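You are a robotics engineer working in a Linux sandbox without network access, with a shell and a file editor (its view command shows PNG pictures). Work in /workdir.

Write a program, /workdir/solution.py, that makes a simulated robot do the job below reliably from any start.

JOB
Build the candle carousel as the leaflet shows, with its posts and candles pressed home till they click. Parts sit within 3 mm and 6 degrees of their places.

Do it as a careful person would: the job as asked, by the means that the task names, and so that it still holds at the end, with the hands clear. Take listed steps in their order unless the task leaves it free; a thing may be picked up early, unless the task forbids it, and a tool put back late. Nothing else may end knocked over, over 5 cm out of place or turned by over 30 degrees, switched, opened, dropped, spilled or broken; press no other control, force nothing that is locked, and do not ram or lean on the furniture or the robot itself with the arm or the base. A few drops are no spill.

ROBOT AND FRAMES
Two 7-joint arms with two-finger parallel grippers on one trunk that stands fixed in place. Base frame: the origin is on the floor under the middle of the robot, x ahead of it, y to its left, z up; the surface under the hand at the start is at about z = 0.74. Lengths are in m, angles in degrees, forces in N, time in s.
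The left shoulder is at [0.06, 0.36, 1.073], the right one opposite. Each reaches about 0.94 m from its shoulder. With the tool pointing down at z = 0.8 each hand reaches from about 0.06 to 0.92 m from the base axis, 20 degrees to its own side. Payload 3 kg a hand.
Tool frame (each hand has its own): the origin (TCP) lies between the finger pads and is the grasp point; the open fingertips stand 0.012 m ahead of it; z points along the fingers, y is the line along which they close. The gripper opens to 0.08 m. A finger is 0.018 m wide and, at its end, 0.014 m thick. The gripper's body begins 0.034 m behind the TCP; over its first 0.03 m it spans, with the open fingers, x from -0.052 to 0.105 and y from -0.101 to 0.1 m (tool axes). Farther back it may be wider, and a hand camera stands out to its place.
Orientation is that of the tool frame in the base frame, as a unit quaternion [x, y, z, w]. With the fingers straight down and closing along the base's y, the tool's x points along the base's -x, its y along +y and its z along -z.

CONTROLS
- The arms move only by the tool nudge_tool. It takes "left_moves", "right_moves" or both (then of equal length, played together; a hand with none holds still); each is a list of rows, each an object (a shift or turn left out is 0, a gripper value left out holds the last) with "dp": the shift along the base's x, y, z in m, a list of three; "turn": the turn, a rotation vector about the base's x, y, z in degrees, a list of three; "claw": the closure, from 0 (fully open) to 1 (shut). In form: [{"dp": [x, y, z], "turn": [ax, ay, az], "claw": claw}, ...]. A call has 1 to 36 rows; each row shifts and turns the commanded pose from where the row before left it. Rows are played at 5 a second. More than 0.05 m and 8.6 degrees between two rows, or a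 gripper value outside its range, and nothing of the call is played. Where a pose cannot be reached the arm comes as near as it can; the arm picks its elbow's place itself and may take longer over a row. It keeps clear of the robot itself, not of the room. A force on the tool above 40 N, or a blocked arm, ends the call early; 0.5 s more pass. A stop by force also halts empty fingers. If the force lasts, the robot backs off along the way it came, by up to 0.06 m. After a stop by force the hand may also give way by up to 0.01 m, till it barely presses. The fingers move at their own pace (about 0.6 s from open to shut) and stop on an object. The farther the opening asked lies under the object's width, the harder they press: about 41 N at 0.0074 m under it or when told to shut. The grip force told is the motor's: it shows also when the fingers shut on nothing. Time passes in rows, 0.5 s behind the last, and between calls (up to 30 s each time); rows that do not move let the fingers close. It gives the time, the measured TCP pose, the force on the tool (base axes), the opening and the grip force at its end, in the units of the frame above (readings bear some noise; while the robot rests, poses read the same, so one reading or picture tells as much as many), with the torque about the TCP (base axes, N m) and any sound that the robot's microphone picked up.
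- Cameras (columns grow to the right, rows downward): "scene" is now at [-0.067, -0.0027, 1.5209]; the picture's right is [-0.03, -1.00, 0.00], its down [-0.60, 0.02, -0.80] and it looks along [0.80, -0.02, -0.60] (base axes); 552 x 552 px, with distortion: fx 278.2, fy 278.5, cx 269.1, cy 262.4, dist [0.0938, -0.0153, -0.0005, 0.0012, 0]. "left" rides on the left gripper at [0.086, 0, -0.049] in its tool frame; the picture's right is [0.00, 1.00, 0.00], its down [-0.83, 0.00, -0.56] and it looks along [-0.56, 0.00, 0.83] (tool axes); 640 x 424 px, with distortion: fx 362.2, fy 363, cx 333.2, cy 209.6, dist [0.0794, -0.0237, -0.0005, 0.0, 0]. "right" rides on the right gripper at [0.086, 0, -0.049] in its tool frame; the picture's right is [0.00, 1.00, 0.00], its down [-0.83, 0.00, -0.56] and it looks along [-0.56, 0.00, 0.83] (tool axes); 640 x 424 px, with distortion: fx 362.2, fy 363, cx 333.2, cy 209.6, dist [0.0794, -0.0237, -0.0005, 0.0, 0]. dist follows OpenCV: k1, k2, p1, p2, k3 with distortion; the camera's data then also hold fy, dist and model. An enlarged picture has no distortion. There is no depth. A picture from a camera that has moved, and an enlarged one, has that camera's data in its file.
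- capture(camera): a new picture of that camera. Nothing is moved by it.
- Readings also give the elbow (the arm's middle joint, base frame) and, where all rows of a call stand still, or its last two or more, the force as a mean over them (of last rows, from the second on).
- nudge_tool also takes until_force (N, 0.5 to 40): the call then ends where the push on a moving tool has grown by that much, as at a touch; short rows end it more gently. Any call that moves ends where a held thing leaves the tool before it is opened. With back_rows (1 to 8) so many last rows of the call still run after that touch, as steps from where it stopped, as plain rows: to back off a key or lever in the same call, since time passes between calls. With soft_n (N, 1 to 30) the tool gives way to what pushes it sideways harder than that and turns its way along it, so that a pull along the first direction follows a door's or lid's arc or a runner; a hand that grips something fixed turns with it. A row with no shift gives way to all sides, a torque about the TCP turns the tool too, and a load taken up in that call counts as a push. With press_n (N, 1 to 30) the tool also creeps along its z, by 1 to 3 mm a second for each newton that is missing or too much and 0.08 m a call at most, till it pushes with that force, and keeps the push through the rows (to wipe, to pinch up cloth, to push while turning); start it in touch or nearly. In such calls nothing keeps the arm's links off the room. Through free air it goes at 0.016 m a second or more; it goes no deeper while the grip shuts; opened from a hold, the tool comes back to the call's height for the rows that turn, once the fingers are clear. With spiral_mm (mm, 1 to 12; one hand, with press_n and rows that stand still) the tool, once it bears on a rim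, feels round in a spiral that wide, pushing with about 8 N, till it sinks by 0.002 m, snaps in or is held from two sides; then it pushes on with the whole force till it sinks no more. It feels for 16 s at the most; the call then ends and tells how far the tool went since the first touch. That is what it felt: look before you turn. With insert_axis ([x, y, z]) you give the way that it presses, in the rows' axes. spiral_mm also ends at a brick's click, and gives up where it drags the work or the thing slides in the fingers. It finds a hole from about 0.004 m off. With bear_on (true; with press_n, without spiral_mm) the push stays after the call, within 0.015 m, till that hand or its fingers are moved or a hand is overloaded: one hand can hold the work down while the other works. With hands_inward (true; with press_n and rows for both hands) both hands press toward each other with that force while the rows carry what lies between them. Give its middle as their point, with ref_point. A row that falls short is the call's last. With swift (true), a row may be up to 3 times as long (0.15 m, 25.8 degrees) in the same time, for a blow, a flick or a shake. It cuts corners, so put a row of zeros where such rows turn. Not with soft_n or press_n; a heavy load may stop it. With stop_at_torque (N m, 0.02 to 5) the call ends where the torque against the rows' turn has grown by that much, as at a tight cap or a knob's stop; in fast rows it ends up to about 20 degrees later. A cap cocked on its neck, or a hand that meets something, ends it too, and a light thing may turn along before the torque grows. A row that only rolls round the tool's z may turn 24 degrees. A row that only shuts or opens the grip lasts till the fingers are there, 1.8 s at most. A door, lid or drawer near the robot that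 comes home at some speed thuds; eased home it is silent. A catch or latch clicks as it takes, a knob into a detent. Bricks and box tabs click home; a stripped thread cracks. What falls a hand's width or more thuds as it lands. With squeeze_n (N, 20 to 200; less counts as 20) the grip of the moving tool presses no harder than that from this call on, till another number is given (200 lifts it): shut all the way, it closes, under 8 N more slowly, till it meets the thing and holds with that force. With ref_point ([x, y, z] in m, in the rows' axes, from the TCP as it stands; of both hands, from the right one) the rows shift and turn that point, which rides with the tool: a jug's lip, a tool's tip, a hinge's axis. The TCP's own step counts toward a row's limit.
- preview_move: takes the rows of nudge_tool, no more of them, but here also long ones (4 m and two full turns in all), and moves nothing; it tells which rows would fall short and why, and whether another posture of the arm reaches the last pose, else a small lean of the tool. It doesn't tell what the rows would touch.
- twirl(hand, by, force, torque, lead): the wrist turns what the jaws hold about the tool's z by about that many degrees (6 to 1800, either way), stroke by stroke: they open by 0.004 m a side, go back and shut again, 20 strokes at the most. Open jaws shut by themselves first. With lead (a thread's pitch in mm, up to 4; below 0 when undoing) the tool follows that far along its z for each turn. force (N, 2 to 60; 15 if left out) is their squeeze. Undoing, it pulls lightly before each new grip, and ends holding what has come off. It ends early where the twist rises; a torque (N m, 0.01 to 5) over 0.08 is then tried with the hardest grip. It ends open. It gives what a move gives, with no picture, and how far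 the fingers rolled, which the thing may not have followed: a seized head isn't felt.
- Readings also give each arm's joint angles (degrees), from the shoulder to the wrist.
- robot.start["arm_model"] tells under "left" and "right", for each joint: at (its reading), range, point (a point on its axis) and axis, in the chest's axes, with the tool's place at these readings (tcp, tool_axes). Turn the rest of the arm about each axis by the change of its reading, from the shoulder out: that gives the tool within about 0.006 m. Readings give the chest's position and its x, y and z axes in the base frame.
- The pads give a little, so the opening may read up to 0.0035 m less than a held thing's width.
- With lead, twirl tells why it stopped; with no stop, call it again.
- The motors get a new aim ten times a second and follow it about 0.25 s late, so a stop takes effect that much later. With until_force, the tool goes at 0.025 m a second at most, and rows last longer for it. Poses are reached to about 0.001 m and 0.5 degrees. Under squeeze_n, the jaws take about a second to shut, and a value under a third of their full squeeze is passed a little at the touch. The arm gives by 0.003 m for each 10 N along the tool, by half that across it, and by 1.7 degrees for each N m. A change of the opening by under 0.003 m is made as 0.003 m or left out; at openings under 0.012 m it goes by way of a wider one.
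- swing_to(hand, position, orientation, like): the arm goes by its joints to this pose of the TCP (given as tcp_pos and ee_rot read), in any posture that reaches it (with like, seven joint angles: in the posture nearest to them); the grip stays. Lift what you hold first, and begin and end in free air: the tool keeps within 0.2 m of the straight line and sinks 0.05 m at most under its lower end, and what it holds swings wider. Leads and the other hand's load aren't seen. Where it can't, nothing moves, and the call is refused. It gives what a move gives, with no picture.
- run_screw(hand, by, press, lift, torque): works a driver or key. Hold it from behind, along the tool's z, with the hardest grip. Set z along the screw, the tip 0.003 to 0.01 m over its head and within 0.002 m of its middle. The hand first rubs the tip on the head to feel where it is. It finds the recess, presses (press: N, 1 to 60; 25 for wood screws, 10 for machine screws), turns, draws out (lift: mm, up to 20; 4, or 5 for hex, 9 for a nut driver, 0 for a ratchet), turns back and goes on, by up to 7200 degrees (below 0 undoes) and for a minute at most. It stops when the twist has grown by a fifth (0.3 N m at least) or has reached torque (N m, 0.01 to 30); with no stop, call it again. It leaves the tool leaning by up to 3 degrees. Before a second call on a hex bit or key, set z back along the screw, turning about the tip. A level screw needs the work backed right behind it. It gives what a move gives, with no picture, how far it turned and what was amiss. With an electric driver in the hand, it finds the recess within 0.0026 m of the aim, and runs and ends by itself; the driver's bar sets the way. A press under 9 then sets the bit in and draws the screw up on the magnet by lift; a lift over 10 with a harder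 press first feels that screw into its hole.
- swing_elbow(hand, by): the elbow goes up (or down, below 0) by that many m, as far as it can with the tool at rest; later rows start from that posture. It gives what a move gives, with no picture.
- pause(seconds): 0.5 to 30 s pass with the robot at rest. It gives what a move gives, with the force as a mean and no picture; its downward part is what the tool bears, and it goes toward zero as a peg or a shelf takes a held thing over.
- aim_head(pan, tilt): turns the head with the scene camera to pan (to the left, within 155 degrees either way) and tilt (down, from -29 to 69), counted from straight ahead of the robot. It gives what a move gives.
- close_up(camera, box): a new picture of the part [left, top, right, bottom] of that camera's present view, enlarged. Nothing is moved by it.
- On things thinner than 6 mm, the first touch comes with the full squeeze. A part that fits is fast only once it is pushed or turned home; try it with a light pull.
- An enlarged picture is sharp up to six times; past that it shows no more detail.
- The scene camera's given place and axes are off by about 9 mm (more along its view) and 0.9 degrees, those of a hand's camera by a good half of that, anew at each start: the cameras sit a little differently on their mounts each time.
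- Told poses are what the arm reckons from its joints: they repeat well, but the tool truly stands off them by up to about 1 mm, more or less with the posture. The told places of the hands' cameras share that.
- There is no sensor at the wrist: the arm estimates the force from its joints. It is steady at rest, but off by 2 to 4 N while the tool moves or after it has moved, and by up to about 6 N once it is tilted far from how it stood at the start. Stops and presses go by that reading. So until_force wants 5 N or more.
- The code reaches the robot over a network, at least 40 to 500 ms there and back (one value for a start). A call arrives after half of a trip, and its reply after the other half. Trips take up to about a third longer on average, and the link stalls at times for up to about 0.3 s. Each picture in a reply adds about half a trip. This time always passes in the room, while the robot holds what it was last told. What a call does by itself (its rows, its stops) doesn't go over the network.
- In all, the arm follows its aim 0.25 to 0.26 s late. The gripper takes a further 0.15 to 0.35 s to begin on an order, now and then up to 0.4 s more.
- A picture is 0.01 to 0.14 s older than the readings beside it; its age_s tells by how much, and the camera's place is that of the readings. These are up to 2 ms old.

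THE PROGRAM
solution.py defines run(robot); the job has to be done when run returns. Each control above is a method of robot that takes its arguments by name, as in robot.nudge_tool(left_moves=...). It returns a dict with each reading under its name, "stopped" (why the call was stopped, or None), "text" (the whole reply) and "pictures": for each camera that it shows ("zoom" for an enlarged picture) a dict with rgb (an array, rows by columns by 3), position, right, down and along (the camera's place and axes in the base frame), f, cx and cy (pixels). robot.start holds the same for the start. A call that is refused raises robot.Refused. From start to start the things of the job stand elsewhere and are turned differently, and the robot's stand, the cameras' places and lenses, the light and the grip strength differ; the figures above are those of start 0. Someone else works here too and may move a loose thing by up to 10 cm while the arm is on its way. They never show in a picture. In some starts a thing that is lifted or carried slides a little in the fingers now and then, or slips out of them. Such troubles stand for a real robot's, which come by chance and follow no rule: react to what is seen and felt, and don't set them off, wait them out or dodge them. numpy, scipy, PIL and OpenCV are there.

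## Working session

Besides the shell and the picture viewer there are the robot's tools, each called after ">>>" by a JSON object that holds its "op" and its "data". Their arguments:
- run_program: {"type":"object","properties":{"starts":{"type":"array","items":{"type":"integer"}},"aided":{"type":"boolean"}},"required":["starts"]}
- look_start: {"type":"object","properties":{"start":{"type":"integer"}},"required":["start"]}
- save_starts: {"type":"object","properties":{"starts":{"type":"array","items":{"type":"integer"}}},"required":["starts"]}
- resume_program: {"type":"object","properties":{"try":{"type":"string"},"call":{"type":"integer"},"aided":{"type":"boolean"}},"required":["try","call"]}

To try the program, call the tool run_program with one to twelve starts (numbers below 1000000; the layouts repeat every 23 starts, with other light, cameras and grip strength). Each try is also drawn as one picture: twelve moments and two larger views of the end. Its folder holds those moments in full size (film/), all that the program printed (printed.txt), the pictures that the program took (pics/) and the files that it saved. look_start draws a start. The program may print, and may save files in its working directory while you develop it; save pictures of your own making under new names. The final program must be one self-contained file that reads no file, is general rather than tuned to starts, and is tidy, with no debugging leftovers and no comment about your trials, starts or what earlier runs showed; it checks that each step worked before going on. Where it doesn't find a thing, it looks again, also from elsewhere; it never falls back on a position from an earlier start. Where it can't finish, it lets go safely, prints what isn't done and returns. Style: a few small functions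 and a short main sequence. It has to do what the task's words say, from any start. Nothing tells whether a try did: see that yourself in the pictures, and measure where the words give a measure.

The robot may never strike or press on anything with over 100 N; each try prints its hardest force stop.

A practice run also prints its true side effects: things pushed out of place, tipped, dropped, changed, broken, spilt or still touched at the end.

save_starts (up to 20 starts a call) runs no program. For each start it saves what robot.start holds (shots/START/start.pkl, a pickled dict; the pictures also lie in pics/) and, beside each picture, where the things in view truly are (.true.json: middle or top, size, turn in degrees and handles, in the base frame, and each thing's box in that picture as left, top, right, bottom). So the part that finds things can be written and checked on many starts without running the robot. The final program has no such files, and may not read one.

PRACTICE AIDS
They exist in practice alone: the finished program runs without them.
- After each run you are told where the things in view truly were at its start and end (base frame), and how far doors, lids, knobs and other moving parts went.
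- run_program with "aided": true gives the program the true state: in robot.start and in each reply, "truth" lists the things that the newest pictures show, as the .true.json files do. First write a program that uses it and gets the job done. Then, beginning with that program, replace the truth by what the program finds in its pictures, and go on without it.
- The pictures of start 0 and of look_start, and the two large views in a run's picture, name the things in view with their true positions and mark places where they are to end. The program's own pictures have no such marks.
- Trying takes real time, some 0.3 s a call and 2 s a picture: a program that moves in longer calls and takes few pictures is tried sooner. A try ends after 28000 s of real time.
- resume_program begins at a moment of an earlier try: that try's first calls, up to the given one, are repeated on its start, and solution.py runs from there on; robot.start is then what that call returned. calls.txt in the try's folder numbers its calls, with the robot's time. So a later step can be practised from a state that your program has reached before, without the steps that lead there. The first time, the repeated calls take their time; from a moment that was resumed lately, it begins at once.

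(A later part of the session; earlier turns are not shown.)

View /tmp/s45.png

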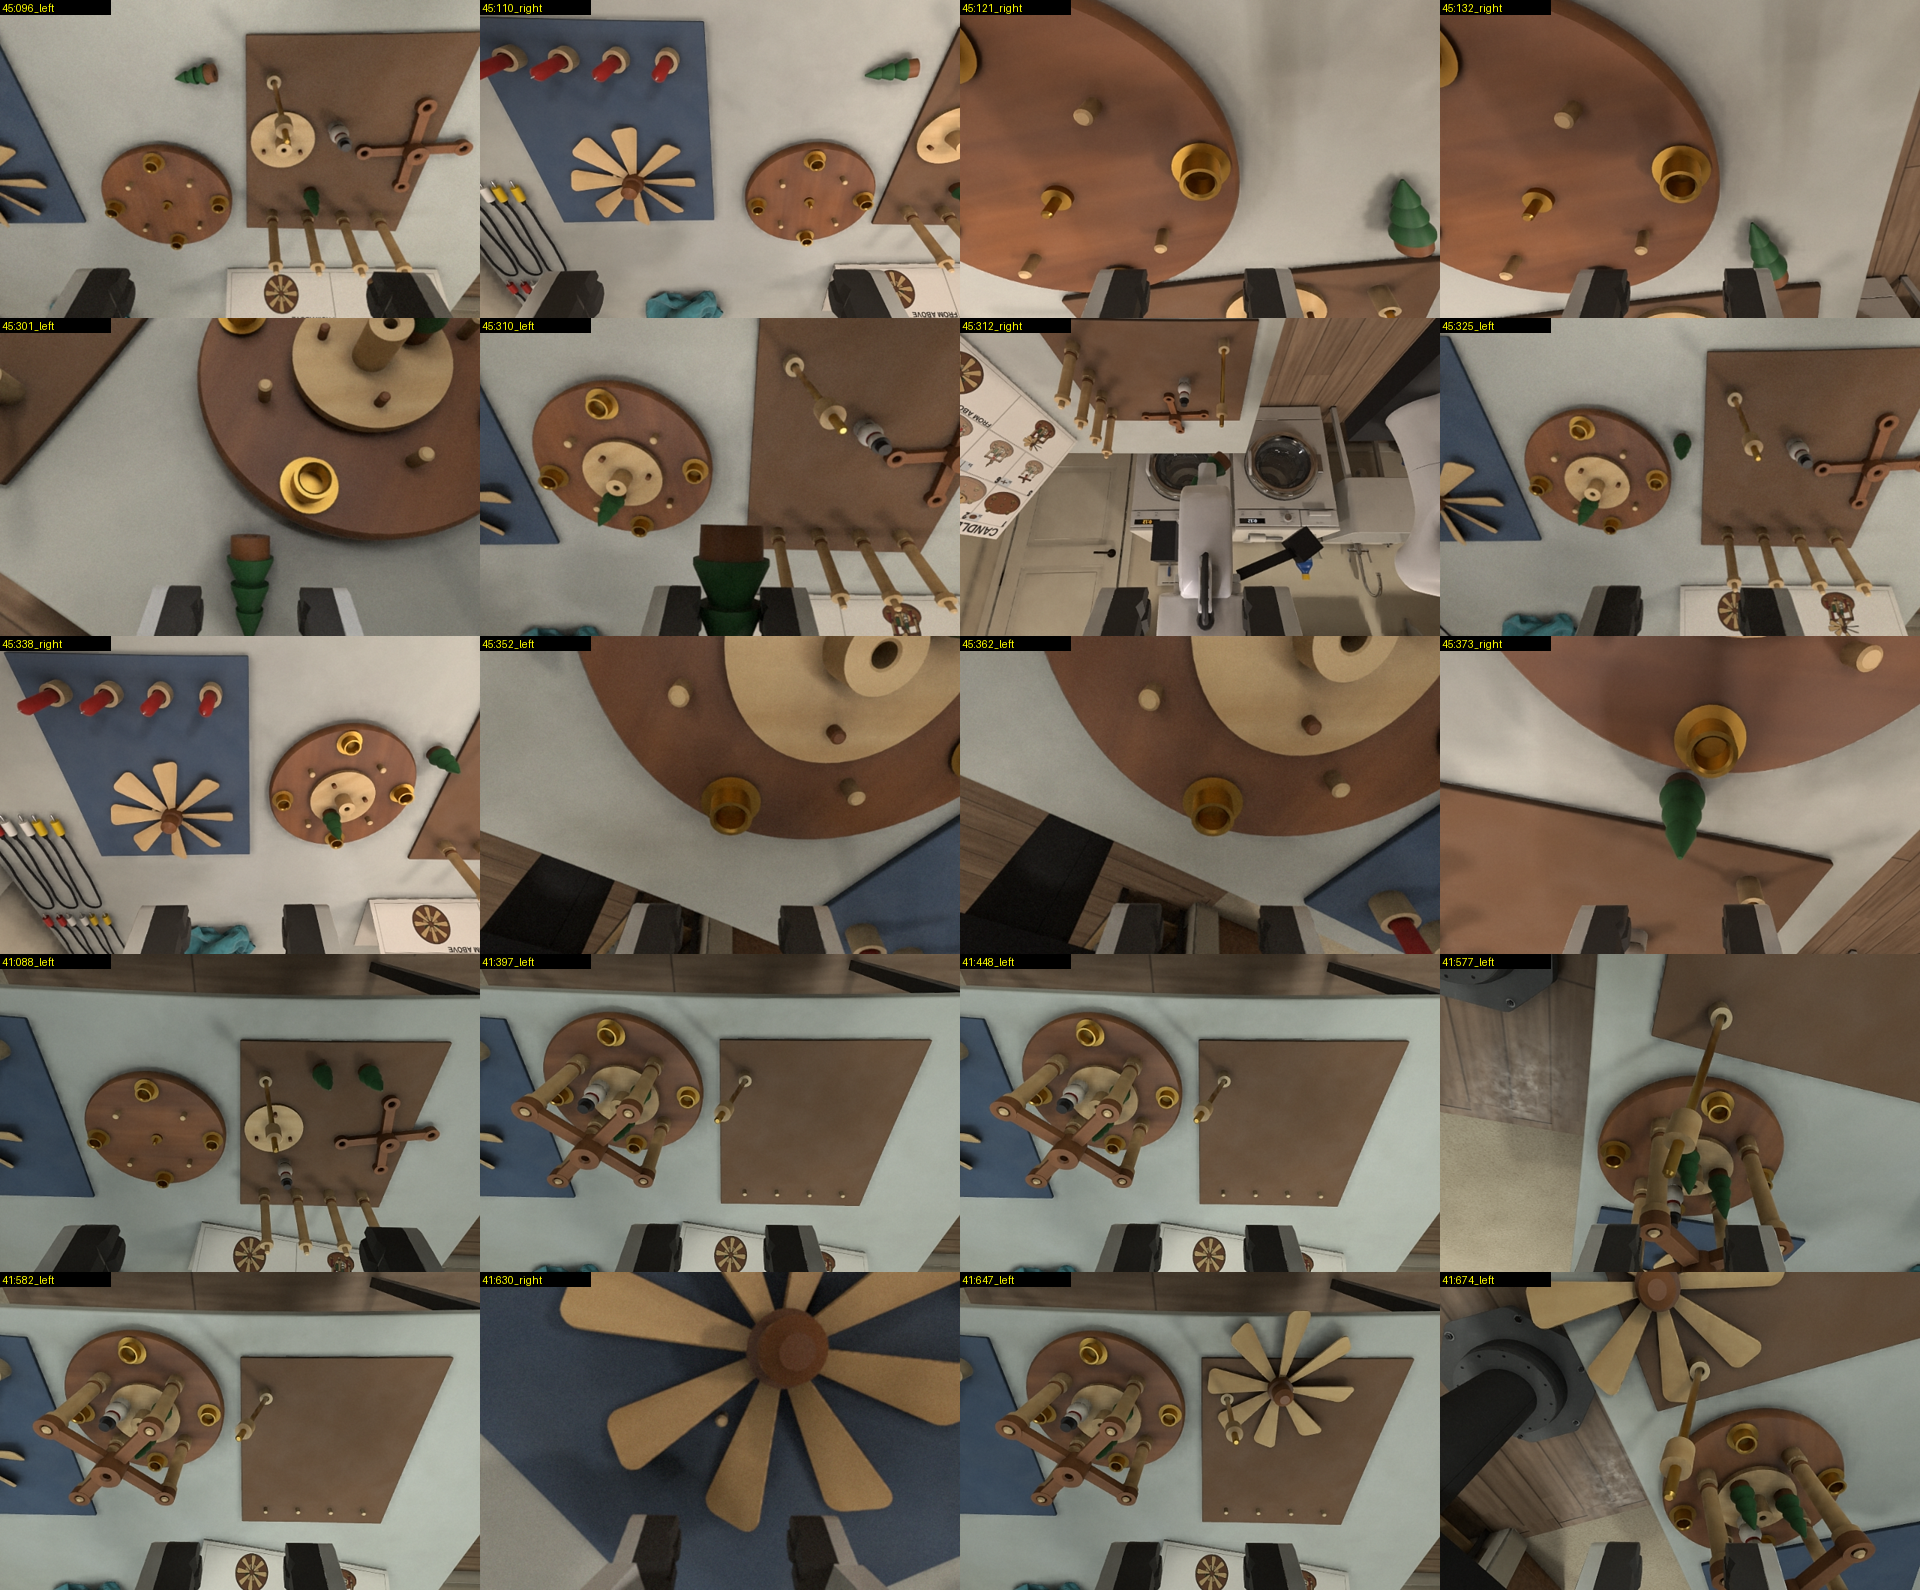

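```bash
cd /workdir; sed -n 1,480p solution.py
```

```text
"""Builds the candle carousel in the order of its leaflet.

The parts are found by fitting their outlines to the hand cameras' pictures. Over its seat, a held
part and the work are measured in the same picture; the part is then lowered by feel and checked.
"""
import itertools
from contextlib import suppress
from dataclasses import dataclass, replace
from operator import itemgetter

import cv2
import numpy as np
from numpy.linalg import inv, norm
from scipy.optimize import least_squares
from scipy.spatial import KDTree
from scipy.spatial.distance import cdist
from scipy.spatial.transform import Rotation

MM = 0.001
TABLE = 0.74
MAT = TABLE + 6 * MM
TABLE_AREA = (0.38, 1.0), (-0.62, 0.70)
CAMERA = 0.086, 0, -0.049     # its place in the tool frame
FOREARM = 0.07                # its radius
first = itemgetter(0)


class Trouble(Exception):
    """A step did not go as it should."""


class OutOfReach(Trouble):
    """An arm fell short of its aim."""


# ---------------------------------------------------------------- poses (4 x 4 matrices)

def frame(position=(0, 0, 0), rotation=np.eye(3)):
    pose = np.eye(4)
    pose[:3, :3], pose[:3, 3] = rotation, position
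    return pose


def turned(axis, degrees):
    return frame(rotation=Rotation.from_euler(axis, degrees, degrees=True).as_matrix())


def twist(step):
    return frame(step[:3], Rotation.from_rotvec(step[3:]).as_matrix())


def raised(pose, height):
    return frame((0, 0, height)) @ pose


def at_height(pose, z):
    return raised(pose, z - pose[2, 3])


def apply(pose, points):
    return np.asarray(points, float) @ pose[:3, :3].T + pose[:3, 3]


def apart(a, b):
    return norm(a[:3, 3] - b[:3, 3])


def unit(vector):
    return vector / norm(vector)


def lean(a, b=np.eye(4)):
    """The angle between the z axes of two poses, in degrees."""
    return np.degrees(np.arccos(np.clip(a[:3, 2] @ b[:3, 2], -1, 1)))


def spin(pose):
    """How far a pose is turned about z, in degrees."""
    return np.degrees(np.arctan2(-pose[0, 1], pose[1, 1]))


def wrapped(degrees, period=360):
    return (degrees + period / 2) % period - period / 2


def nearest_twin(pose, other, period):
    """pose, turned about its z by whole periods (0: by any angle) till it is most like other."""
    angle = spin(inv(pose) @ other)
    return pose @ turned("z", angle - wrapped(angle, period) if period else angle)


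def unrolled(pose):
    """A lying pose, rolled about its z till its x points down."""
    return frame(pose[:3, 3]) @ turned("z", np.degrees(np.arctan2(pose[1, 2], pose[0, 2]))) @ turned("y", lean(pose))


def tool_attitude(yaw, pitch):
    """Fingers down, then swung forward by pitch; at yaw 0 the camera is on the robot's side."""
    return turned("z", yaw) @ turned("y", 180 - pitch)


def around(radius, count, start=0):
    angles = np.radians(start + np.arange(count) * 360 / count)
    return radius * np.c_[np.cos(angles), np.sin(angles)]


def square(pose, reach):
    """The spans along x and y that lie within reach of a pose."""
    return [(at - reach, at + reach) for at in pose[:2, 3]]


def grid(*axes):
    return np.array(list(itertools.product(*axes)))


# ---------------------------------------------------------------- shapes

def spread(rows, counts):
    """Each row repeated count times, with evenly spaced shares between 0 and 1."""
    counts = np.ceil(counts).astype(int)
    index = np.repeat(np.arange(len(rows)), counts)
    rank = np.arange(len(index)) - np.repeat(np.cumsum(counts) - counts, counts)
    return rows[index], (rank + 0.5) / counts[index]


def box(x, y, z, pose=np.eye(4)):
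    """A box from its spans in mm, as (pose of its middle, half sizes)."""
    low, high = np.array([x, y, z]).T * MM
    return pose @ frame((low + high) / 2), abs(high - low) / 2


SOFT = "no visible rim"


class Shape:
    """Turned profiles (x, y, [(radius, z), ...]), further rims and straight edges in mm, and boxes."""

    def __init__(self, lathes=(), rims=(), lines=(), boxes=()):
        cones = [(x, y, *a[:2], *b[:2]) for x, y, profile in lathes
                 for a, b in zip(profile, profile[1:]) if b[1] > a[1]]
        rims = [(x, y, *a) for x, y, profile in lathes for a in profile if SOFT not in a] + list(rims)
        self.cones = np.reshape(cones, (-1, 6)) * MM
        self.rims = np.reshape(rims, (-1, 4)) * MM
        self.lines = np.reshape(lines, (-1, 2, 3)) * MM
        self.boxes = [(inv(pose), half) for pose, half in boxes]
        lattice = grid(np.linspace(-1, 1, 5), np.linspace(-1, 1, 5), (-1, 1))
        self.cloud = np.vstack([self.fixed_edges(5 * MM)[0], self.skin(5 * MM), self.core(8 * MM)]
                               + [apply(pose, lattice * half) for pose, half in boxes])
        self.radius, self.height = self.cones[:, 2].max(initial=0), self.cones[:, 5].max(initial=0)

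    def skin(self, spacing):
        cones, share = spread(self.cones, (self.cones[:, 5] - self.cones[:, 3]) / spacing)
        levels = np.c_[cones[:, :2], cones[:, 2:4] + share[:, None] * (cones[:, 4:] - cones[:, 2:4])]
        return self.circles(levels, spacing)[0]

    def core(self, spacing):
        """Points halfway up inside its wide discs."""
        discs, share = spread(self.rims, self.rims[:, 2] // 0.02 * 2)
        x, y, r, z = discs.T
        return self.circles(np.c_[x, y, r * share, z / 2], spacing)[0]

    @staticmethod
    def circles(rims, spacing):
        rims, share = spread(rims, np.clip(2 * np.pi * rims[:, 2] / spacing, 10, 140))
        x, y, r, z = rims.T
        c, s = np.cos(2 * np.pi * share), np.sin(2 * np.pi * share)
        return np.c_[x + r * c, y + r * s, z], np.c_[-s, c, 0 * c]

    def fixed_edges(self, spacing):
        points, along = self.circles(self.rims, spacing)
        lines, share = spread(self.lines, norm(self.lines[:, 1] - self.lines[:, 0], axis=1) / spacing)
        way = lines[:, 1] - lines[:, 0]
        return (np.vstack([points, lines[:, 0] + share[:, None] * way]),
                np.vstack([along, way / norm(way, axis=1)[:, None]]))

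    def edges(self, eye, spacing):
        """Points on the edges that show from eye, and their directions, counterclockwise round the body."""
        edges = [self.fixed_edges(spacing)]
        cones, share = spread(self.cones, (self.cones[:, 5] - self.cones[:, 3]) / spacing / 1.5)
        x, y, r0, z0, r1, z1 = cones.T
        slope, r, z = (r1 - r0) / (z1 - z0), r0 + share * (r1 - r0), z0 + share * (z1 - z0)
        graze = (r0 + slope * (eye[2] - z0)) / np.hypot(eye[0] - x, eye[1] - y)
        real = abs(graze) < 1
        for side in (-1, 1):
            angle = np.arctan2(eye[1] - y, eye[0] - x) + side * np.arccos(np.clip(graze, -1, 1))
            c, s = np.cos(angle), np.sin(angle)
            edges.append((np.c_[x + r * c, y + r * s, z][real], side * np.c_[slope * c, slope * s, 1 + 0 * c][real]))
        points, along = (np.vstack(column) for column in zip(*edges))
        shown = ~self.hides(points, eye, -0.12 * MM)
        return points[shown], along[shown]

    def hides(self, points, eye, grow):
        """Which points lie behind the shape, swollen by grow, as seen from eye."""
        x, y, r0, z0, r1, z1 = self.cones.T
        px, py, pz = points.T[:, :, None]
        dx, dy, dz = (eye - points + 1e-9).T[:, :, None]
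        ends = np.array([z0 - grow - pz, z1 + grow - pz]) / dz
        near, far = np.maximum(ends.min(0), 0), np.minimum(ends.max(0), 1)
        slope = (r1 - r0) / (z1 - z0)
        r, dr = r0 + grow + slope * (pz - z0), slope * dz
        a = dx * dx + dy * dy - dr * dr
        b = (px - x) * dx + (py - y) * dy - r * dr
        c = (px - x) ** 2 + (py - y) ** 2 - r * r
        deepest = np.min([(a * t + 2 * b) * t + c for t in (near, far, np.clip(-b / a, near, far))], axis=0)
        hidden = ((far > near) & (deepest < 0)).any(1)
        for to_box, half in self.boxes:
            start = apply(to_box, points)
            ends = np.array([-half - grow - start, half + grow - start]) / (apply(to_box, eye) - start + 1e-9)
            hidden |= np.maximum(ends.min(0).max(1), 0) < np.minimum(ends.max(0).min(1), 1)
        return hidden

    def lowest(self, pose):
        return apply(pose, self.cloud)[:, 2].min()

    def lying(self):
        """The pose in which it comes to rest on its side: with its centre of mass as low as can be."""
        poses = [turned("y", tilt) @ frame((0, 0, -0.4 * self.height)) for tilt in np.arange(80, 110, 0.5)]
        pose = max(poses, key=self.lowest)
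        return raised(pose, -self.lowest(pose))

    def distance(self, points):
        """The least distance from the points to the shape's boxes."""
        gaps = [np.maximum(abs(apply(to_box, points)) - half, 0) for to_box, half in self.boxes]
        return np.sqrt(min((gap * gap).sum(1).min(initial=1) for gap in gaps))


def fingers(opening):
    spans = [side * (opening / MM / 2 + np.array([0, 14, 7, 27])) for side in (-1, 1)]
    return [piece for y in spans for piece in (box((-9, 9), y[:2], (-10, 12)), box((-11, 11), y[2:], (-34, -10)))]


def hand_shape(opening):
    """The gripper with its camera and wrist, in the tool frame."""
    return Shape(boxes=fingers(opening) + [
        box((-21, 21), (-104, 104), (-70, -34)), box((-27, 27), (-104, 104), (-135, -70)),
        box((-52, -21), (-18, 18), (-90, -50)), box((76, 117), (-17, 17), (-92, -62)),
        box((93, 108), (-17, 17), (-62, -52)), box((27, 76), (-6, 6), (-110, -78)),
        box((-48, 70), (-70, 70), (-260, -112))])


# ---------------------------------------------------------------- the kit

@dataclass(eq=False)
class Kind:
    name: str
    shape: Shape
    colours: tuple        # the first is the most telling
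    count: int = 1
    fold: int = 0         # turns that leave it the same; 0: any
    grip: float = 0       # height of the grasp over its foot
    width: float = 0      # its thickness there
    mouths: tuple = ()    # its heights over its seat where it meets a hole or a pin
    sunk: float = 0       # how much of it its stand may hide
    stand: Shape = None   # what keeps it upright on the mat
    clicks: bool = False
    topples: bool = False


def base_shape():
    disc = [(104, 0, SOFT), (106, 4, SOFT), (106, 16, SOFT), (103, 20)]
    pin = [(8, 20), (8, 24), (2.9, 24, SOFT), (2.9, 35, SOFT), (2, 36, SOFT)]
    cup = [(15, 22, SOFT), (16, 23), (10.5, 23, SOFT), (10.5, 37)]
    dowel = [(3.9, 20, SOFT), (3.9, 32.8), (2.7, 34, SOFT)]
    return Shape([(0, 0, disc), (0, 0, pin)] + [(x, y, cup) for x, y in around(86, 4)]
                 + [(x, y, dowel) for x, y in around(66, 4, 45)])


def turntable_shape():
    peg = [(2.9, 6, SOFT), (2.9, 13), (2, 14, SOFT)]
    return Shape([(0, 0, [(46, 0), (46, 6), (11, 6), (11, 30)])] + [(x, y, peg) for x, y in around(31, 3)],
                 rims=[(0, 0, 3.5, 30)])


def cross_shape():
    arms = [turned("z", yaw) for yaw in range(0, 360, 90)]
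    sides = [(56, 6.8, 9.1), (14, 6.8, 9.1)], [(14, -6.8, 9.1), (56, -6.8, 9.1)]
    return Shape([(0, 0, [(14, 0, SOFT), (14, 24)])] + [(x, y, [(11, 0), (11, 10)]) for x, y in around(66, 4)],
                 lines=[apply(arm, side) for arm in arms for side in sides],
                 boxes=[box((12, 57), (-6.6, 6.6), (0, 9), arm) for arm in arms])


def wheel_shape():
    spokes = [turned("z", yaw) for yaw in range(0, 360, 45)]
    sides = [(88, 15.3, 18.1), (20, 5.6, 13)], [(20, -5.6, 9.1), (88, -15.3, 4)]
    blade = frame((0, 0, 10.5 * MM)) @ turned("x", 25)
    return Shape([(0, 0, [(16, 0, SOFT), (16, 22), (12, 22, SOFT), (12, 40), (6, 46)])],
                 lines=[apply(spoke, side) for spoke in spokes for side in sides],
                 boxes=[box(x, (-y, y), (-0.3, 0.3), spoke @ blade) for spoke in spokes
                        for x, y in (((16, 45), 5), ((45, 70), 9.5), ((70, 102), 13.5))])


def turned_shape(*profile):
    return Shape([(0, 0, profile)])


BASE = Kind("base", base_shape(), ("brown", "brass", "wood"), fold=4, grip=37 * MM, width=21 * MM)
TURNTABLE = Kind("turntable", turntable_shape(), ("wood", "brown"), fold=3,
                 grip=28 * MM, width=22 * MM, mouths=(12 * MM,))
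FIR = Kind("fir", turned_shape((11, 0, SOFT), (11, 10, SOFT), (13, 11.3), (8.2, 24, SOFT), (10.6, 25.3),
                               (6.3, 36.5, SOFT), (7.6, 38.6), (1, 55, SOFT)),
           ("green",), count=2, grip=32 * MM, width=21 * MM, mouths=(8 * MM,), topples=True)
SNOWMAN = Kind("snowman", turned_shape((11, 0), (11, 12, SOFT), (12.1, 16.6, SOFT), (12.1, 22.3, SOFT), (8.4, 29),
                                       (8.4, 32), (8.7, 34.3, SOFT), (8.7, 39, SOFT), (7, 43, SOFT), (9, 43),
                                       (9, 45), (6, 45, SOFT), (6, 54)),
               ("grey", "red"), grip=25 * MM, width=24 * MM, mouths=(8 * MM,), topples=True)
POST = Kind("post", turned_shape((10.5, 0), (10.5, 16), (8, 16, SOFT), (8, 20, SOFT), (9.1, 22.8), (8, 25, SOFT),
                                 (8, 99, SOFT), (10.5, 99), (10.5, 105), (3.9, 105), (3.9, 115), (2, 117, SOFT)),
            ("wood",), count=4, grip=88 * MM, width=16 * MM, mouths=(14 * MM,),
            stand=turned_shape((4, 0), (4, 14)), clicks=True, topples=True)
CROSS = Kind("cross", cross_shape(), ("brown",), fold=4, grip=24 * MM, width=28 * MM, mouths=(12 * MM,))
SPINDLE = Kind("spindle", turned_shape((1.8, 0), (2.9, 2), (2.9, 116, SOFT), (8, 116), (8, 132),
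                                       (2.9, 132, SOFT), (2.9, 148.8), (1.8, 150, SOFT)),
               ("brass", "wood"), grip=130 * MM, width=16 * MM, mouths=(113 * MM, 18 * MM),
               sunk=25 * MM, stand=turned_shape((10, 0), (10, 24)), topples=True)
CANDLE = Kind("candle", turned_shape((5, 0), (7, 2), (7, 64), (2, 70, SOFT), (0.6, 70, SOFT), (0.6, 76, SOFT)),
              ("red",), count=4, grip=56 * MM, width=14 * MM, mouths=(14 * MM,),
              sunk=18 * MM, stand=turned_shape((13, 0), (13, 18)), clicks=True, topples=True)
WHEEL = Kind("vane wheel", wheel_shape(), ("wood", "brown"), fold=8, grip=37 * MM, width=24 * MM, mouths=(18 * MM,))
KIT = BASE, TURNTABLE, WHEEL, CROSS, POST, CANDLE, FIR, SPINDLE, SNOWMAN


class Part:
    """A part whose pose is kept relative to what carries it: another part, a hand or nothing."""

    def __init__(self, kind, pose):
        self.kind, self.shape = kind, kind.shape
        self.carrier, self.local = None, pose
        self.taken_from = self.gripped = self.seat = None

    @property
    def pose(self):
        return self.local if self.carrier is None else self.carrier.pose @ self.local

    @pose.setter
    def pose(self, pose):
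        self.local = pose if self.carrier is None else inv(self.carrier.pose) @ pose

    @property
    def middle(self):
        return apply(self.pose, (0, 0, self.shape.height / 2))

    @property
    def fallen(self):
        return lean(self.pose) > 45

    def pass_to(self, carrier):
        pose = self.pose
        self.carrier = carrier
        self.pose = pose


# ---------------------------------------------------------------- seeing

SEEN = 0.4                # the least agreement at which a part counts as seen


def colour_masks(rgb, white):
    red, green, blue = np.log(cv2.GaussianBlur(rgb.astype(np.float32), (0, 0), 1) + 4).transpose(2, 0, 1)
    a, b = red - green - white[0], green - blue - white[1]
    return {"wood": (a > 0.08) & (a < 0.33) & (b > a + 0.03) & (b < 0.65),
            "brown": (a > 0.32) & (a < 0.8) & (b > 0.15) & (b < 0.7),
            "brass": (a > 0.1) & (b > 0.6),
            "green": (a < -0.15) & (b > 0.15),
            "red": (a > 0.7) & (b < 0.4),
            "grey": (abs(a) < 0.13) & (abs(b) < 0.11)}


class View:
    """A picture with its camera's pose and lens, and the hand that shows in it."""

    def __init__(self, picture, pose, white, hand):
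        self.pose, self.hand = pose, hand
        self.lens = picture["f"], picture.get("fy", picture["f"]), picture["cx"], picture["cy"]
        self.distortion = picture.get("dist", [0] * 5)
        self.size = np.array(picture["rgb"].shape[1::-1])
        self.image = cv2.GaussianBlur(picture["rgb"].astype(np.float32), (0, 0), 0.7)
        self.white = self.table_cast() if white is None else white
        self.masks = colour_masks(picture["rgb"], self.white)

    def table_cast(self):
        """The picture's colour cast, from the brightest of what shows where the pale table is."""
        points = grid(*(np.arange(low, high, 0.01) for low, high in TABLE_AREA), [TABLE])
        red, green, blue = np.log(self.lookup(self.image, self.pixels(points[self.shows(points, [])])) + 4)
        return np.median(np.c_[red - green, green - blue][green >= np.percentile(green, 70)], axis=0)

    def pixels(self, points):
        p = apply(inv(self.pose), points)
        x, y = np.clip(p[..., :2] / np.maximum(p[..., 2:], MM), -1.5, 1.5).T
        k1, k2, p1, p2, k3 = self.distortion
        q = x * x + y * y
        gain = 1 + q * (k1 + q * (k2 + q * k3))
        fx, fy, cx, cy = self.lens
        return np.array([cx + fx * (x * gain + 2 * p1 * x * y + p2 * (q + 2 * x * x)),
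                         cy + fy * (y * gain + p1 * (q + 2 * y * y) + 2 * p2 * x * y)]).T

    def inside(self, uv):
        return ((uv > 3) & (uv < self.size - 4)).all(-1)

    def lookup(self, image, uv):
        u, v = np.clip(np.round(uv), 0, self.size - 1).astype(int).T
        return image[v, u].T

    def tint(self, colours):
        """Where one of the colours is at most three pixels away."""
        mask = np.any([self.masks[colour] for colour in colours], axis=0).astype(np.uint8)
        return cv2.dilate(mask, np.ones((7, 7), np.uint8))

    def shows(self, points, screens):
        """Which points lie in the picture and behind none of the screens."""
        shown = self.inside(self.pixels(points))
        for screen in [self.hand, *screens]:
            back = inv(screen.pose)
            shown[shown] = ~screen.shape.hides(apply(back, points[shown]), apply(back, self.pose[:3, 3]), MM)
        return shown

    def outline(self, part, scene, move=np.eye(4), spacing=1.5 * MM):
        """The visible edge points of a part, their pixels and normals, and their share of all."""
        pose = move @ part.pose
        points, along = part.shape.edges(apply(inv(pose), self.pose[:3, 3]), spacing)
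        if part.carrier is None and not part.fallen:
            points, along = (column[points[:, 2] >= part.kind.sunk] for column in (points, along))
        points, along = apply(pose, points), along @ pose[:3, :3].T
        shown = self.shows(points, [other for other in scene if other is not part])
        uv = self.pixels(points[shown])
        tangent = self.pixels((points + 1e-4 * along)[shown]) - uv
        normal = tangent[:, ::-1] * (1, -1) / (norm(tangent, axis=1)[:, None] + 1e-12)
        return points[shown], uv, normal, shown.mean()

    def edges_near(self, uv, normal, reach):
        """Offset and clearness (0 to 1) of the best colour step along each normal, within reach pixels."""
        t = np.arange(-reach - 1, reach + 1.01, 0.5)
        line = uv[:, None] + t[:, None] * normal[:, None]
        aside = normal[:, None, ::-1] * (1, -1)
        profile = np.mean([cv2.remap(self.image, (line + k * aside).astype(np.float32), None, cv2.INTER_CUBIC,
                                     borderMode=cv2.BORDER_REPLICATE) for k in (-1, 0, 1)], axis=0)
        slope = norm(profile[:, 2:] - profile[:, :-2], axis=2) / np.sqrt(profile.mean((1, 2)) + 8)[:, None]
        a, b, c, t = slope[:, :-2], slope[:, 1:-1], slope[:, 2:], t[2:-2]
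        merit = ((b >= a) & (b > c)) * np.minimum(b, 1 + b / 10) * np.exp(-(t / reach) ** 2)
        best = np.arange(len(uv)), merit.argmax(1)
        a, b, c, found = a[best], b[best], c[best], merit[best] > 0
        offset = t[best[1]] + found * 0.25 * (a - c) / np.minimum(a - 2 * b + c, -1e-6)
        return offset, found * np.clip((b - 0.2) / 0.5, 0, 1)

    def edge_maps(self, colours, scene):
        """For eight directions, how much each pixel lies near such an edge of these colours that is not the scene's."""
        gx, gy = (cv2.Sobel(self.image, -1, dx, 1 - dx) / 8 for dx in (1, 0))
        whole, tint, maps = (gx * gx + gy * gy).sum(2) + 1e-3, self.tint(colours), []
        for part in scene:
            for u, v in self.outline(part, scene)[1]:
                cv2.circle(tint, (round(u), round(v)), 2, 0, -1)
        for c, s in around(1, 16)[:8]:
            energy = ((c * gx + s * gy) ** 2).sum(2)
            clear = np.clip(np.sqrt(energy / (self.image.mean(2) + 8)) / 0.7 - 0.3, 0, 1)
            response = (clear * (energy / whole) ** 3 * tint).astype(np.float32)
            maps.append(cv2.GaussianBlur(cv2.dilate(response, np.ones((3, 3))), (0, 0), 1))
        return np.array(maps)


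def agreement(views, members, scene):
    """The share of the parts' visible outline that the pictures bear out; 0 if too little shows.

    Edges of a rare direction count more, so that the ends of a slim part matter beside its sides.
    """
    marks, weights = [0], [1e-6]
    for view, part in itertools.product(views, members):
        _, uv, normal, share = view.outline(part, scene)
        if share > 0.2:
            offset, clear = view.edges_near(uv, normal, 2)
            offset -= np.clip(np.median(offset), -0.7, 0.7)
            tint, direction = view.lookup(view.tint(part.kind.colours), uv), octant(normal)
            marks.extend(clear * tint * np.exp(-(offset / 1.3) ** 2))
            weights.extend(np.bincount(direction)[direction] ** -0.7)
    return np.average(marks, weights=weights)


def plausible(views, part, scene):
    """Whether the pictures show enough of a part, and most of that has its colours."""
    points = apply(part.pose, part.shape.cloud[part.shape.cloud[:, 2] >= part.kind.sunk])
    tinted = np.concatenate([view.lookup(view.tint(part.kind.colours), view.pixels(points[view.shows(points, scene)]))
                             for view in views])
```

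```bash
cd /workdir; sed -n 480,960p solution.py
```

```text
                             for view in views])
    return len(tinted) > 0.7 * len(points) and tinted.mean() > 0.62


def octant(normals):
    return np.round(np.arctan2(normals[:, 1], normals[:, 0]) / np.pi * 8).astype(int) % 8


def fit(views, members, scene, pivot, freedom, reaches=(10, 8, 6, 4, 3, 2, 2, 2)):
    """Moves the first of the members, which carries the rest, till their outlines lie on the pictures' edges.

    freedom: the likely size of that move along and about the axes of pivot, in mm and degrees.
    A seventh unknown lets the outlines swell, so that a blurred width is not taken for a distance.
    """
    scale = np.r_[np.multiply(freedom[:3], MM), np.radians(freedom[3:])]
    state = np.zeros(7)

    def move(values):
        return pivot @ twist(values[:6] * scale) @ inv(pivot)

    for reach in reaches:
        matrix, pull = np.eye(7), -state
        probes = [move(state + 1e-3 * axis) @ inv(move(state)) for axis in np.eye(7)[:6]]
        for view, part in itertools.product(views, members):
            points, uv, normal, _ = view.outline(part, scene, move(state))
            if len(uv):
                offset, clear = view.edges_near(uv + state[6] * normal, normal, reach)
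                weight = clear / (1 + (3 * offset / reach) ** 2) / reach ** 2
                slopes = [((view.pixels(apply(probe, points)) - uv) * normal).sum(1) * 1e3 for probe in probes]
                slopes = np.array(slopes + [np.ones(len(uv))])
                matrix, pull = matrix + slopes * weight @ slopes.T, pull + slopes @ (weight * offset)
        state = state + np.linalg.solve(matrix, pull)
    members[0].pose = move(state) @ members[0].pose


def best_fit(views, members, scene, starts, pivot, freedom):
    """Fits from one start after another till the pictures agree well, and tells how well.

    The first start is the likeliest: another has to beat it clearly.
    """
    part, fits = members[0], []
    for part.pose in starts:
        fit(views, members, scene, pivot(), freedom)
        mark = agreement(views, members, scene)
        fits.append((mark + (0 if fits else 0.1), mark, part.pose))
        if fits[-1][0] > 0.72:
            break
    _, mark, part.pose = max(fits, key=first)
    return mark


def fit_resting(views, part, scene, rise=2, doubt=0):
    """Measures a part that rests within doubt of where it is believed to; tells how well the pictures agree."""
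    pose, tilt = part.pose, 3
    if not (part.kind in (SPINDLE, WHEEL) or lean(pose) > 4):
        pose, tilt = frame(pose[:3, 3]) @ turned("z", spin(pose)), 0.3
    shifts = sorted(grid(*[np.arange(-doubt, doubt + MM, 4 * MM)] * 2, [0]), key=norm)
    mark = best_fit(views, [part], scene, [frame(shift) @ pose for shift in shifts],
                    lambda: frame(part.middle), (4, 4, rise, tilt, tilt, 8))
    if part.fallen:
        part.pose = unrolled(part.pose)
    return mark


def lies_reversed(view, candle):
    """Whether a fallen candle is pointed where its foot is believed to be, and blunt at its other end."""
    across, along = np.arange(-8, 8.1, 0.5), np.arange(-12, 85, 0.5)
    red = view.lookup(view.masks["red"], view.pixels(apply(candle.pose, grid([0], across, along) * MM)))
    widths = red.reshape(len(across), -1).sum(0) / 2
    widths = widths[widths > 1.5]
    return len(widths) > 100 and widths[:8].mean() < 9 and widths[-8:].mean() > 10


def attitudes(kind, fallen):
    """Poses in which a part may rest on a surface, with its middle over the origin."""
    if fallen:
        lying = kind.shape.lying()
        return [turned("z", yaw) @ lying for yaw in range(0, 360, 8)]
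    if kind.fold:
        return [turned("z", yaw) for yaw in np.arange(0, 360 / kind.fold, 12 if kind is TURNTABLE else 4.5)]
    return [np.eye(4)]


def search(view, kind, level, area=TABLE_AREA, fallen=False, scene=()):
    """Parts of a kind that may rest at this level within an area, judged roughly, the likeliest first."""
    cell, maps, ways, rough = 0.04, view.edge_maps(kind.colours, scene), attitudes(kind, fallen), []
    shifts = grid(*[np.linspace(-cell / 2, cell / 2, 19)] * 2)
    for x, y in grid(*(np.arange(low, high + cell / 2, cell) for low, high in area)):
        about = view.pixels(np.c_[shifts * 1.5 + (x, y), np.full(len(shifts), level + 0.015 + kind.sunk)])
        if not view.lookup(view.masks[kind.colours[0]], about[view.inside(about)]).any():
            continue
        for attitude in ways:
            part = Part(kind, frame((x, y, level)) @ attitude)
            points, uv, normal, share = view.outline(part, [], spacing=4 * MM)
            if share < 0.5:
                continue
            slopes = np.stack([view.pixels(points + MM * axis) - uv for axis in np.eye(3)[:2]], 1) / MM
            u, v = np.clip(np.round(uv[:, None] + shifts @ slopes), 0, view.size - 1).astype(int).T
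            marks = maps[octant(normal), v, u].mean(1)
            part.pose = frame((*shifts[marks.argmax()], 0)) @ part.pose
            rough.append((marks.max(), part))
    chosen = []
    for _, part in sorted(rough, key=first, reverse=True):
        if len(chosen) < 4 + 3 * kind.count and all(apart(part.pose, other.pose) > 0.012 for other in chosen):
            chosen.append(part)
    return chosen


def strays(view, views, kind, area, scene):
    """Parts that may have dropped anywhere and anyhow, each fitted at several heights along its line of sight."""
    for fallen in {False, kind.topples}:
        for part in search(view, kind, MAT + 8 * MM, area, fallen, scene)[:3]:
            sight, middle = view.pose[:3, 3] - part.middle, frame((0, 0, kind.shape.height / 2))
            starts = [frame(sight / sight[2] * rise * MM) @ part.pose @ middle @ turned("y", prop) @ inv(middle)
                      for prop, rise in grid((0, 20, -20) if fallen else [0], (-9, 0, 9, 18, 27))]
            best_fit(views, [part], scene, starts, lambda: frame(part.middle), (4, 4, 5, 8, 8, 8))
            yield part


def sight_base(view, expected):
    """The best fit of the base in one picture, near an expected pose: its mark, pose and outline points."""
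    def starts():
        yield expected
        for rise in 0, -0.012, 0.012, -0.024, 0.024:
            for guess in search(view, BASE, TABLE + rise, square(expected, 0.02))[:2]:
                yield nearest_twin(guess.pose, expected, 90)

    seen = Part(BASE, expected)
    mark = best_fit([view], [seen], [], starts(), lambda: seen.pose, (8, 8, 8, 2, 2, 4))
    return mark, seen.pose, view.outline(seen, [])[0][::10]


def solve_mount(views, believed):
    """The correction of a camera's pose, and the pose of the base, that make all its pictures agree."""
    level = frame((*believed[:2, 3], TABLE)) @ turned("z", spin(believed))
    likely = np.r_[[6 * MM] * 3, [0.015] * 3, 0.02, 0.02, MM, 0.002, 0.002, 0.1]

    def expected(view, values):
        return view.pose @ inv(view.pose @ twist(values[:6])) @ level @ twist(values[6:])

    def misfit(values):
        errors = [(view.pixels(apply(expected(view, values) @ inv(pose), points)) - view.pixels(points)).ravel()
                  * 4 / np.sqrt(len(points)) for view, _, pose, points in sightings]
        return np.concatenate([values / likely, *errors])

    values = np.zeros(12)
    for _ in range(3):
        sightings = [(view, *sight_base(view, expected(view, values))) for view in views]
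        enough = max([0.55] + [0.8 * mark for _, mark, *_ in sightings])
        sightings = [sighting for sighting in sightings if sighting[1] > enough]
        values = least_squares(misfit, values, x_scale=0.01).x
    if len(sightings) < 3:
        raise Trouble("a hand's camera does not see the base well")
    return twist(values[:6]), level @ twist(values[6:])


# ---------------------------------------------------------------- a hand

VANTAGES = [              # for calibrating a camera: yaw, pitch, and the hand's offset to its own side
    (65, 5, 0), (45, -15, 0), (25, 25, 0), (-5, -12, -0.1), (-5, -12, 0.12),
    (-45, 20, 0), (-75, -10, 0.08), (-105, 5, -0.08)]


def rows_along(poses):
    return [{"dp": (b - a)[:3, 3].tolist(),
             "turn": Rotation.from_matrix(b[:3, :3] @ a[:3, :3].T).as_rotvec(degrees=True).tolist()}
            for a, b in zip(poses, poses[1:])]


@dataclass
class Body:
    shape: Shape
    pose: np.ndarray


class Hand:
    """One arm with its gripper and its camera."""

    def __init__(self, robot, name):
        self.robot, self.name, self.side = robot, name, 1 if name == "left" else -1
        self.rest = frame((0.30, 0.66 * self.side, 1.10)) @ tool_attitude(0, 0)
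        self.showing = frame((0.55, 0.08 * self.side, 1.0)) @ tool_attitude(0, 0)
        self.posture = robot.start[f"{name}_joint angles"]
        self.shoulder = np.array([0.06, 0.36 * self.side, 1.073])
        self.mount, self.white, self.clicked, self.mishaps = np.eye(4), None, False, []
        self.read(robot.start)

    def read(self, reply):
        readings = "tcp_pos", "ee_rot", "joint angles", "gripper_width", "grasp_force"
        position, attitude, joints, self.opening, self.squeeze = (reply[f"{self.name}_{key}"] for key in readings)
        self.pose = frame(position, Rotation.from_quat(attitude).as_matrix())
        self.twisted = max(abs(joints[0]), abs(joints[2])) > 75
        self.clicked |= any(line.startswith("heard") and "snap" in line for line in reply["text"].splitlines())

    def play(self, rows, **options):
        """Plays rows, and tells whether they ran to their end."""
        for begin in range(0, len(rows), 36):
            try:
                reply = self.robot.nudge_tool(**{f"{self.name}_moves": rows[begin:begin + 36]}, **options)
            except self.robot.Refused as refusal:
                raise Trouble(f"a move of the {self.name} hand was refused: {refusal}") from refusal
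            self.read(reply)
            if reply["stopped"]:
                return False
        return True

    def path(self, start, end, stride=0.035, step=7.5):
        """Poses from start to end; the hand turns the way round that its wrist allows."""
        yaw, turn = spin(start), wrapped(spin(end) - spin(start))
        if abs(turn) > 45:
            rolled = self.roll(end) - self.roll(start)
            turn = rolled + wrapped(turn - rolled)
        tilts = [(turned("z", -spin(pose)) @ pose)[:3, :3] for pose in (start, end)]
        swing = Rotation.from_matrix(tilts[1] @ tilts[0].T).as_rotvec()
        rows = 1 + int(max(apart(start, end) / stride, np.hypot(turn, np.degrees(norm(swing))) / step))
        return [frame(start[:3, 3] + share * (end - start)[:3, 3]) @ turned("z", yaw + share * turn)
                @ frame(rotation=Rotation.from_rotvec(share * swing).as_matrix() @ tilts[0])
                for share in np.linspace(0, 1, rows + 1)]

    def can_follow(self, stops):
        """Whether the robot's preview finds every pose on the way through these stops in reach."""
        poses = [self.pose]
        for stop in stops:
            poses += self.path(poses[-1], stop, stride=0.25, step=30)[1:]
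        with suppress(self.robot.Refused):
            return "fall short" not in self.robot.preview_move(**{f"{self.name}_moves": rows_along(poses)})["text"]
        return False

    def move(self, target, stride=0.035, **options):
        return self.play(rows_along(self.path(self.pose, target, stride)), **options)

    def lower(self, target):
        """Goes slowly to target, or till it touches something."""
        self.move(target, stride=3 * MM, until_force=7)

    def go(self, target, **options):
        """Moves through free air, and makes sure that the hand got there."""
        for _ in range(3):
            stopped = not self.move(target, **options)
            if apart(self.pose, target) < 3 * MM and lean(self.pose, target) < 2:
                return
            if stopped:
                raise Trouble(f"the {self.name} hand was stopped on its way")
        raise OutOfReach(f"the {self.name} hand does not reach its aim")

    def park(self):
        """Goes up and aside, where the other arm has no business, and untwists the shoulder."""
        self.move(at_height(self.pose, max(self.pose[2, 3], 1.08)))
        self.move(self.rest)
        with suppress(self.robot.Refused):
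            self.read(self.robot.swing_to(hand=self.name, position=self.rest[:3, 3].tolist(),
                                          orientation=[0, 1, 0, 0], like=self.posture))
        self.go(self.rest)

    def set_opening(self, width):
        """Opens or shuts the fingers, anew if a jolt has halted them."""
        for _ in range(3):
            if self.play([{"claw": 1 - width / 0.08}]):
                return

    def holds(self, part):
        return part.carrier is self and self.opening > 3 * MM and self.squeeze > 10

    def look(self):
        """Takes a picture; the first, from over the table, sets the camera's white balance."""
        self.play([{}] * 2)
        picture = self.robot.capture(camera=self.name)["pictures"][self.name]
        axes = Rotation.from_matrix(np.c_[picture["right"], picture["down"], picture["along"]]).as_matrix()
        camera = frame(apply(self.pose, CAMERA), axes) @ self.mount
        view = View(picture, camera, self.white, Body(Shape(boxes=fingers(self.opening)), self.pose))
        self.white = view.white
        return view

    def wrist(self, pose):
        """For a tool pose, with the elbow up: the way from shoulder to wrist, and the forearm's direction."""
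        tool, offset = pose[:3, 2], 0
        for _ in range(4):
            x, y, z = arm = apply(pose, (0, 0, -0.207)) - offset - self.shoulder
            length, level = norm(arm), np.hypot(x, y)
            dip = np.arccos(min((length ** 2 + 0.0476) / (0.786 * length), 1)) + 0.212 - np.arctan2(z, level)
            forearm = np.array([x / level * np.cos(dip), y / level * np.cos(dip), -np.sin(dip)])
            offset = 0.088 * unit(forearm - forearm @ tool * tool)
        return arm, forearm

    def balls(self, pose):
        """The middles of balls that enclose the wrist and the forearm near it, wherever the elbow is."""
        arm = self.wrist(pose)[0]
        back, across = -unit(arm), unit(np.array([-arm[1], arm[0], 0]))
        return self.shoulder + arm + grid((0, 0.06, 0.12), (0, -0.06, 0.06)) @ [back, across]

    def roll(self, pose):
        """How far the last joint stands from the middle of its range, counted like the tool's yaw."""
        x, y, _ = self.wrist(pose)[1] @ pose[:3, :3]
        return wrapped(45 * self.side - np.degrees(np.arctan2(y, -x)))

    def strain(self, pose):
        """A cost that grows as a tool pose nears the arm's limits or earlier mishaps; endless out of reach."""
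        arm, forearm = self.wrist(pose)
        bend, tilt = np.degrees(np.arccos(forearm @ pose[:3, 2])), 180 - lean(pose)
        across = max(0.6 - self.side * pose[1, 3], 0)
        repeats = sum(norm((pose - bad)[:2, 3]) < 0.03 and norm((pose - bad)[:3, :3]) < 0.6 for bad in self.mishaps)
        if norm(arm) > 0.712 or bend < 8 or tilt > 60 or across > 1.02 or repeats > 2:
            return np.inf
        roll = abs(self.roll(pose))
        return np.inf if roll > 133 else ((max(norm(arm) - 0.62, 0) / 0.05) ** 3 + (max(35 - bend, 0) / 12) ** 2
                                          + (roll / 110) ** 6 + (tilt / 20) ** 2 + 2 * across ** 2 + 3 * repeats)

    def calibrate(self, base):
        """Learns how the camera really sits on the hand, from pictures of the base from several sides."""
        views, homeward = [], unit((self.shoulder - base.middle) * (1, 1, 0))
        for yaw, pitch, aside in VANTAGES:
            facing = tool_attitude(yaw * self.side, pitch) @ frame((0.03, aside * self.side, -0.22))
            poses = [frame(base.middle + homeward * back) @ facing for back in np.arange(0, 0.17, 0.02)]
            for pose in [pose for pose in poses if self.strain(pose) < 7][:1]:
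                self.go(pose)
                views.append(self.look())
        correction, base.pose = solve_mount(views, base.pose)
        self.mount = self.mount @ correction


# ---------------------------------------------------------------- the work place

LOOKOUTS = [              # x, y to the hand's own side, z, yaw to that side, pitch; one list for each round
    [(0.50, 0.14, 1.05, 0, 0), (0.50, 0.36, 1.05, 0, 0)],
    [(0.58, 0.04, 1.10, 30, -10), (0.58, 0.40, 1.08, -45, -10)],
    [(0.42, 0.08, 1.16, 0, -12), (0.66, 0.26, 1.08, -85, -15)]]


class Bench:
    """The two hands and all that is known of the parts."""

    def __init__(self, robot):
        self.hands = Hand(robot, "left"), Hand(robot, "right")
        self.parts, self.stands, self.area = [], [], TABLE_AREA

    def all_of(self, *kinds):
        return [part for part in self.parts if part.kind in kinds]

    def loose(self, *kinds):
        return [part for part in self.all_of(*kinds) if part.carrier is None]

    def built(self, *kinds):
        return [part for part in self.all_of(*kinds) if part.seat]

    def unbuilt(self, kind):
        return kind.count - len(self.built(kind))

    def vacant(self, seats):
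        return [seat for seat in seats if all(part.seat is not seat for part in self.parts)]

    def missing(self):
        return [kind for kind in KIT if len(self.all_of(kind)) < kind.count]

    @property
    def base(self):
        return self.all_of(BASE)[0]

    def cloud(self, but=None):
        """Points on everything that stands on the table."""
        bodies = [part for part in self.parts if part is not but and part.carrier not in self.hands] + self.stands
        return np.vstack([np.zeros((0, 3))] + [apply(body.pose, body.shape.cloud) for body in bodies])

    def free_places(self, part, cloud):
        """Poses among the stands where a part, turned about the upright, would rest clear of the cloud."""
        homes, things = np.array([stand.pose[:2, 3] for stand in self.stands]), KDTree(cloud[:, :2])
        for x, y, yaw in grid(*map(np.arange, homes.min(0), homes.max(0), (0.04, 0.04)), range(0, 360, 30)):
            pose = frame((x, y, MAT)) @ turned("z", yaw) @ part.pose
            gaps, _ = things.query(apply(pose, part.shape.cloud[::4])[:, :2])
            if apart(pose, self.base.pose) > 0.12 and gaps.min() > 0.015:
                yield pose

    def other(self, hand):
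        return self.hands[hand is self.hands[0]]

    def make_way(self, hand):
        other = self.other(hand)
        if apart(other.pose, other.rest) > 0.02:
            other.park()

    def safe_height(self, hand, target):
        """The height at which the hand and its load get to above target, clear of all that stands about."""
        def cells(points):
            return tuple(np.clip((points[:, :2] + 1) * 100, 0, 249).astype(int).T)

        cloud, skyline = self.cloud(), np.full((250, 250), MAT + 0.025)
        np.maximum.at(skyline, cells(cloud), cloud[:, 2])
        loads = [apply(part.local, part.shape.cloud[::3]) for part in self.parts if part.carrier is hand]
        skyline = cv2.dilate(skyline, np.ones((9, 9) if loads else (29, 29)))
        body = np.vstack([hand_shape(hand.opening).cloud] + loads)
        swept = np.vstack([points for pose in hand.path(at_height(hand.pose, 1), at_height(target, 1), 0.015)
                           for points in (apply(pose, body), hand.balls(pose) - (0, 0, FOREARM))]) - (0, 0, 1)
        return max((skyline[cells(swept)] - swept[:, 2]).max() + 0.025, target[2, 3])

    def travel(self, hand, target):
        """Up, and across to above target; an arm that falls short gets there from its resting posture."""
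        def cross_over():
            height = self.safe_height(hand, target)
            if height > hand.pose[2, 3] + MM:
                hand.go(at_height(hand.pose, height))
            hand.go(at_height(target, height))

        self.make_way(hand)
        try:
            cross_over()
        except OutOfReach:
            hand.park()
            cross_over()

    def overview(self, lookouts):
        views = []
        middle = self.base.pose[1, 3] if self.parts else 0
        for hand, (x, y, z, yaw, pitch) in itertools.product(self.hands, lookouts):
            pose = frame((x, middle + y * hand.side, z)) @ tool_attitude(yaw * hand.side, pitch)
            self.travel(hand, pose)
            hand.go(pose)
            views.append(hand.look())
        return views

    def find_base(self):
        """Finds the base, and calibrates both hand cameras on it."""
        for lookouts in LOOKOUTS:
            sightings = [(fit_resting([view], part, [], rise=8), part) for view in self.overview(lookouts[:1])
                         for part in search(view, BASE, TABLE)[:3]]
            mark, base = max(sightings, key=first, default=(0, None))
            if mark > 0.5:
                self.parts = [base]
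                with suppress(Trouble):
                    for hand in self.hands:
                        self.travel(hand, hand.pose)
                        hand.calibrate(base)
                    return
        raise Trouble("the cameras do not make out the base")

    def locate_work(self, view):
        """Measures the base with all that is built on it; looks for it if it has been moved."""
        def starts():
            yield believed
            for guess in search(view, BASE, TABLE, square(believed, 0.12)):
                yield nearest_twin(guess.pose, believed, 90)

        base, believed = self.base, self.base.pose
        rigid = [base] + self.built(POST, CROSS, CANDLE)
        if max(view.outline(part, self.parts)[3] for part in rigid) < 0.25:
            return
        mark = best_fit([view], rigid, self.parts, starts(), lambda: base.pose, (4, 4, 1, 0.2, 0.2, 4))
        if mark < (SEEN if apart(base.pose, believed) < 5 * MM else 0.5):
            base.pose = believed
            raise Trouble("the base is not where it was")
        for turntable in self.built(TURNTABLE):
            fit([view], [turntable] + self.built(FIR, SNOWMAN), self.parts, turntable.pose, (0.3, 0.3, 0.3, 1, 1, 15))

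    def check_figures(self, views):
        """Measures a turntable that may have been spun or tipped, and forgets the figures that are off it."""
        figures = self.built(FIR, SNOWMAN)
        for turntable in self.built(TURNTABLE):
            starts = [turntable.pose @ turned("z", yaw) for yaw in range(0, 360, 15)]
            best_fit(views, [turntable] + figures, self.parts, starts, lambda: turntable.pose,
                     (0.3, 0.3, 0.3, 3, 3, 15))
        for figure in figures:
            in_sight = max(view.outline(figure, self.parts)[3] for view in views) > 0.5
            if in_sight and agreement(views, [figure], self.parts) < 0.15:
                self.parts.remove(figure)

    def survey(self, hints=(), rounds=1):
        """Looks the table over, so many rounds at least, till every part is accounted for; returns the pictures."""
        views, guesses = [], list(hints)
        for done, (lookouts, enough) in enumerate(zip(LOOKOUTS, (0.55, 0.48, SEEN)), 1):
            fresh = self.overview(lookouts)
            views += fresh
            best = sorted(fresh, key=lambda view: view.outline(self.base, [])[3])[-2:]
            for view in best:
                with suppress(Trouble):
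                    self.locate_work(view)
            self.check_figures(best)
            for part in self.loose(*KIT[1:]):
                if fit_resting(views, part, self.parts, rise=0, doubt=4 * MM) < enough:
                    self.parts.remove(part)
                    guesses.append(part)
            guesses += [part for kind in self.missing() for view in fresh
                        for part in search(view, kind, MAT, self.area, scene=self.parts)]
            self.admit(guesses, views, 0.6)
```

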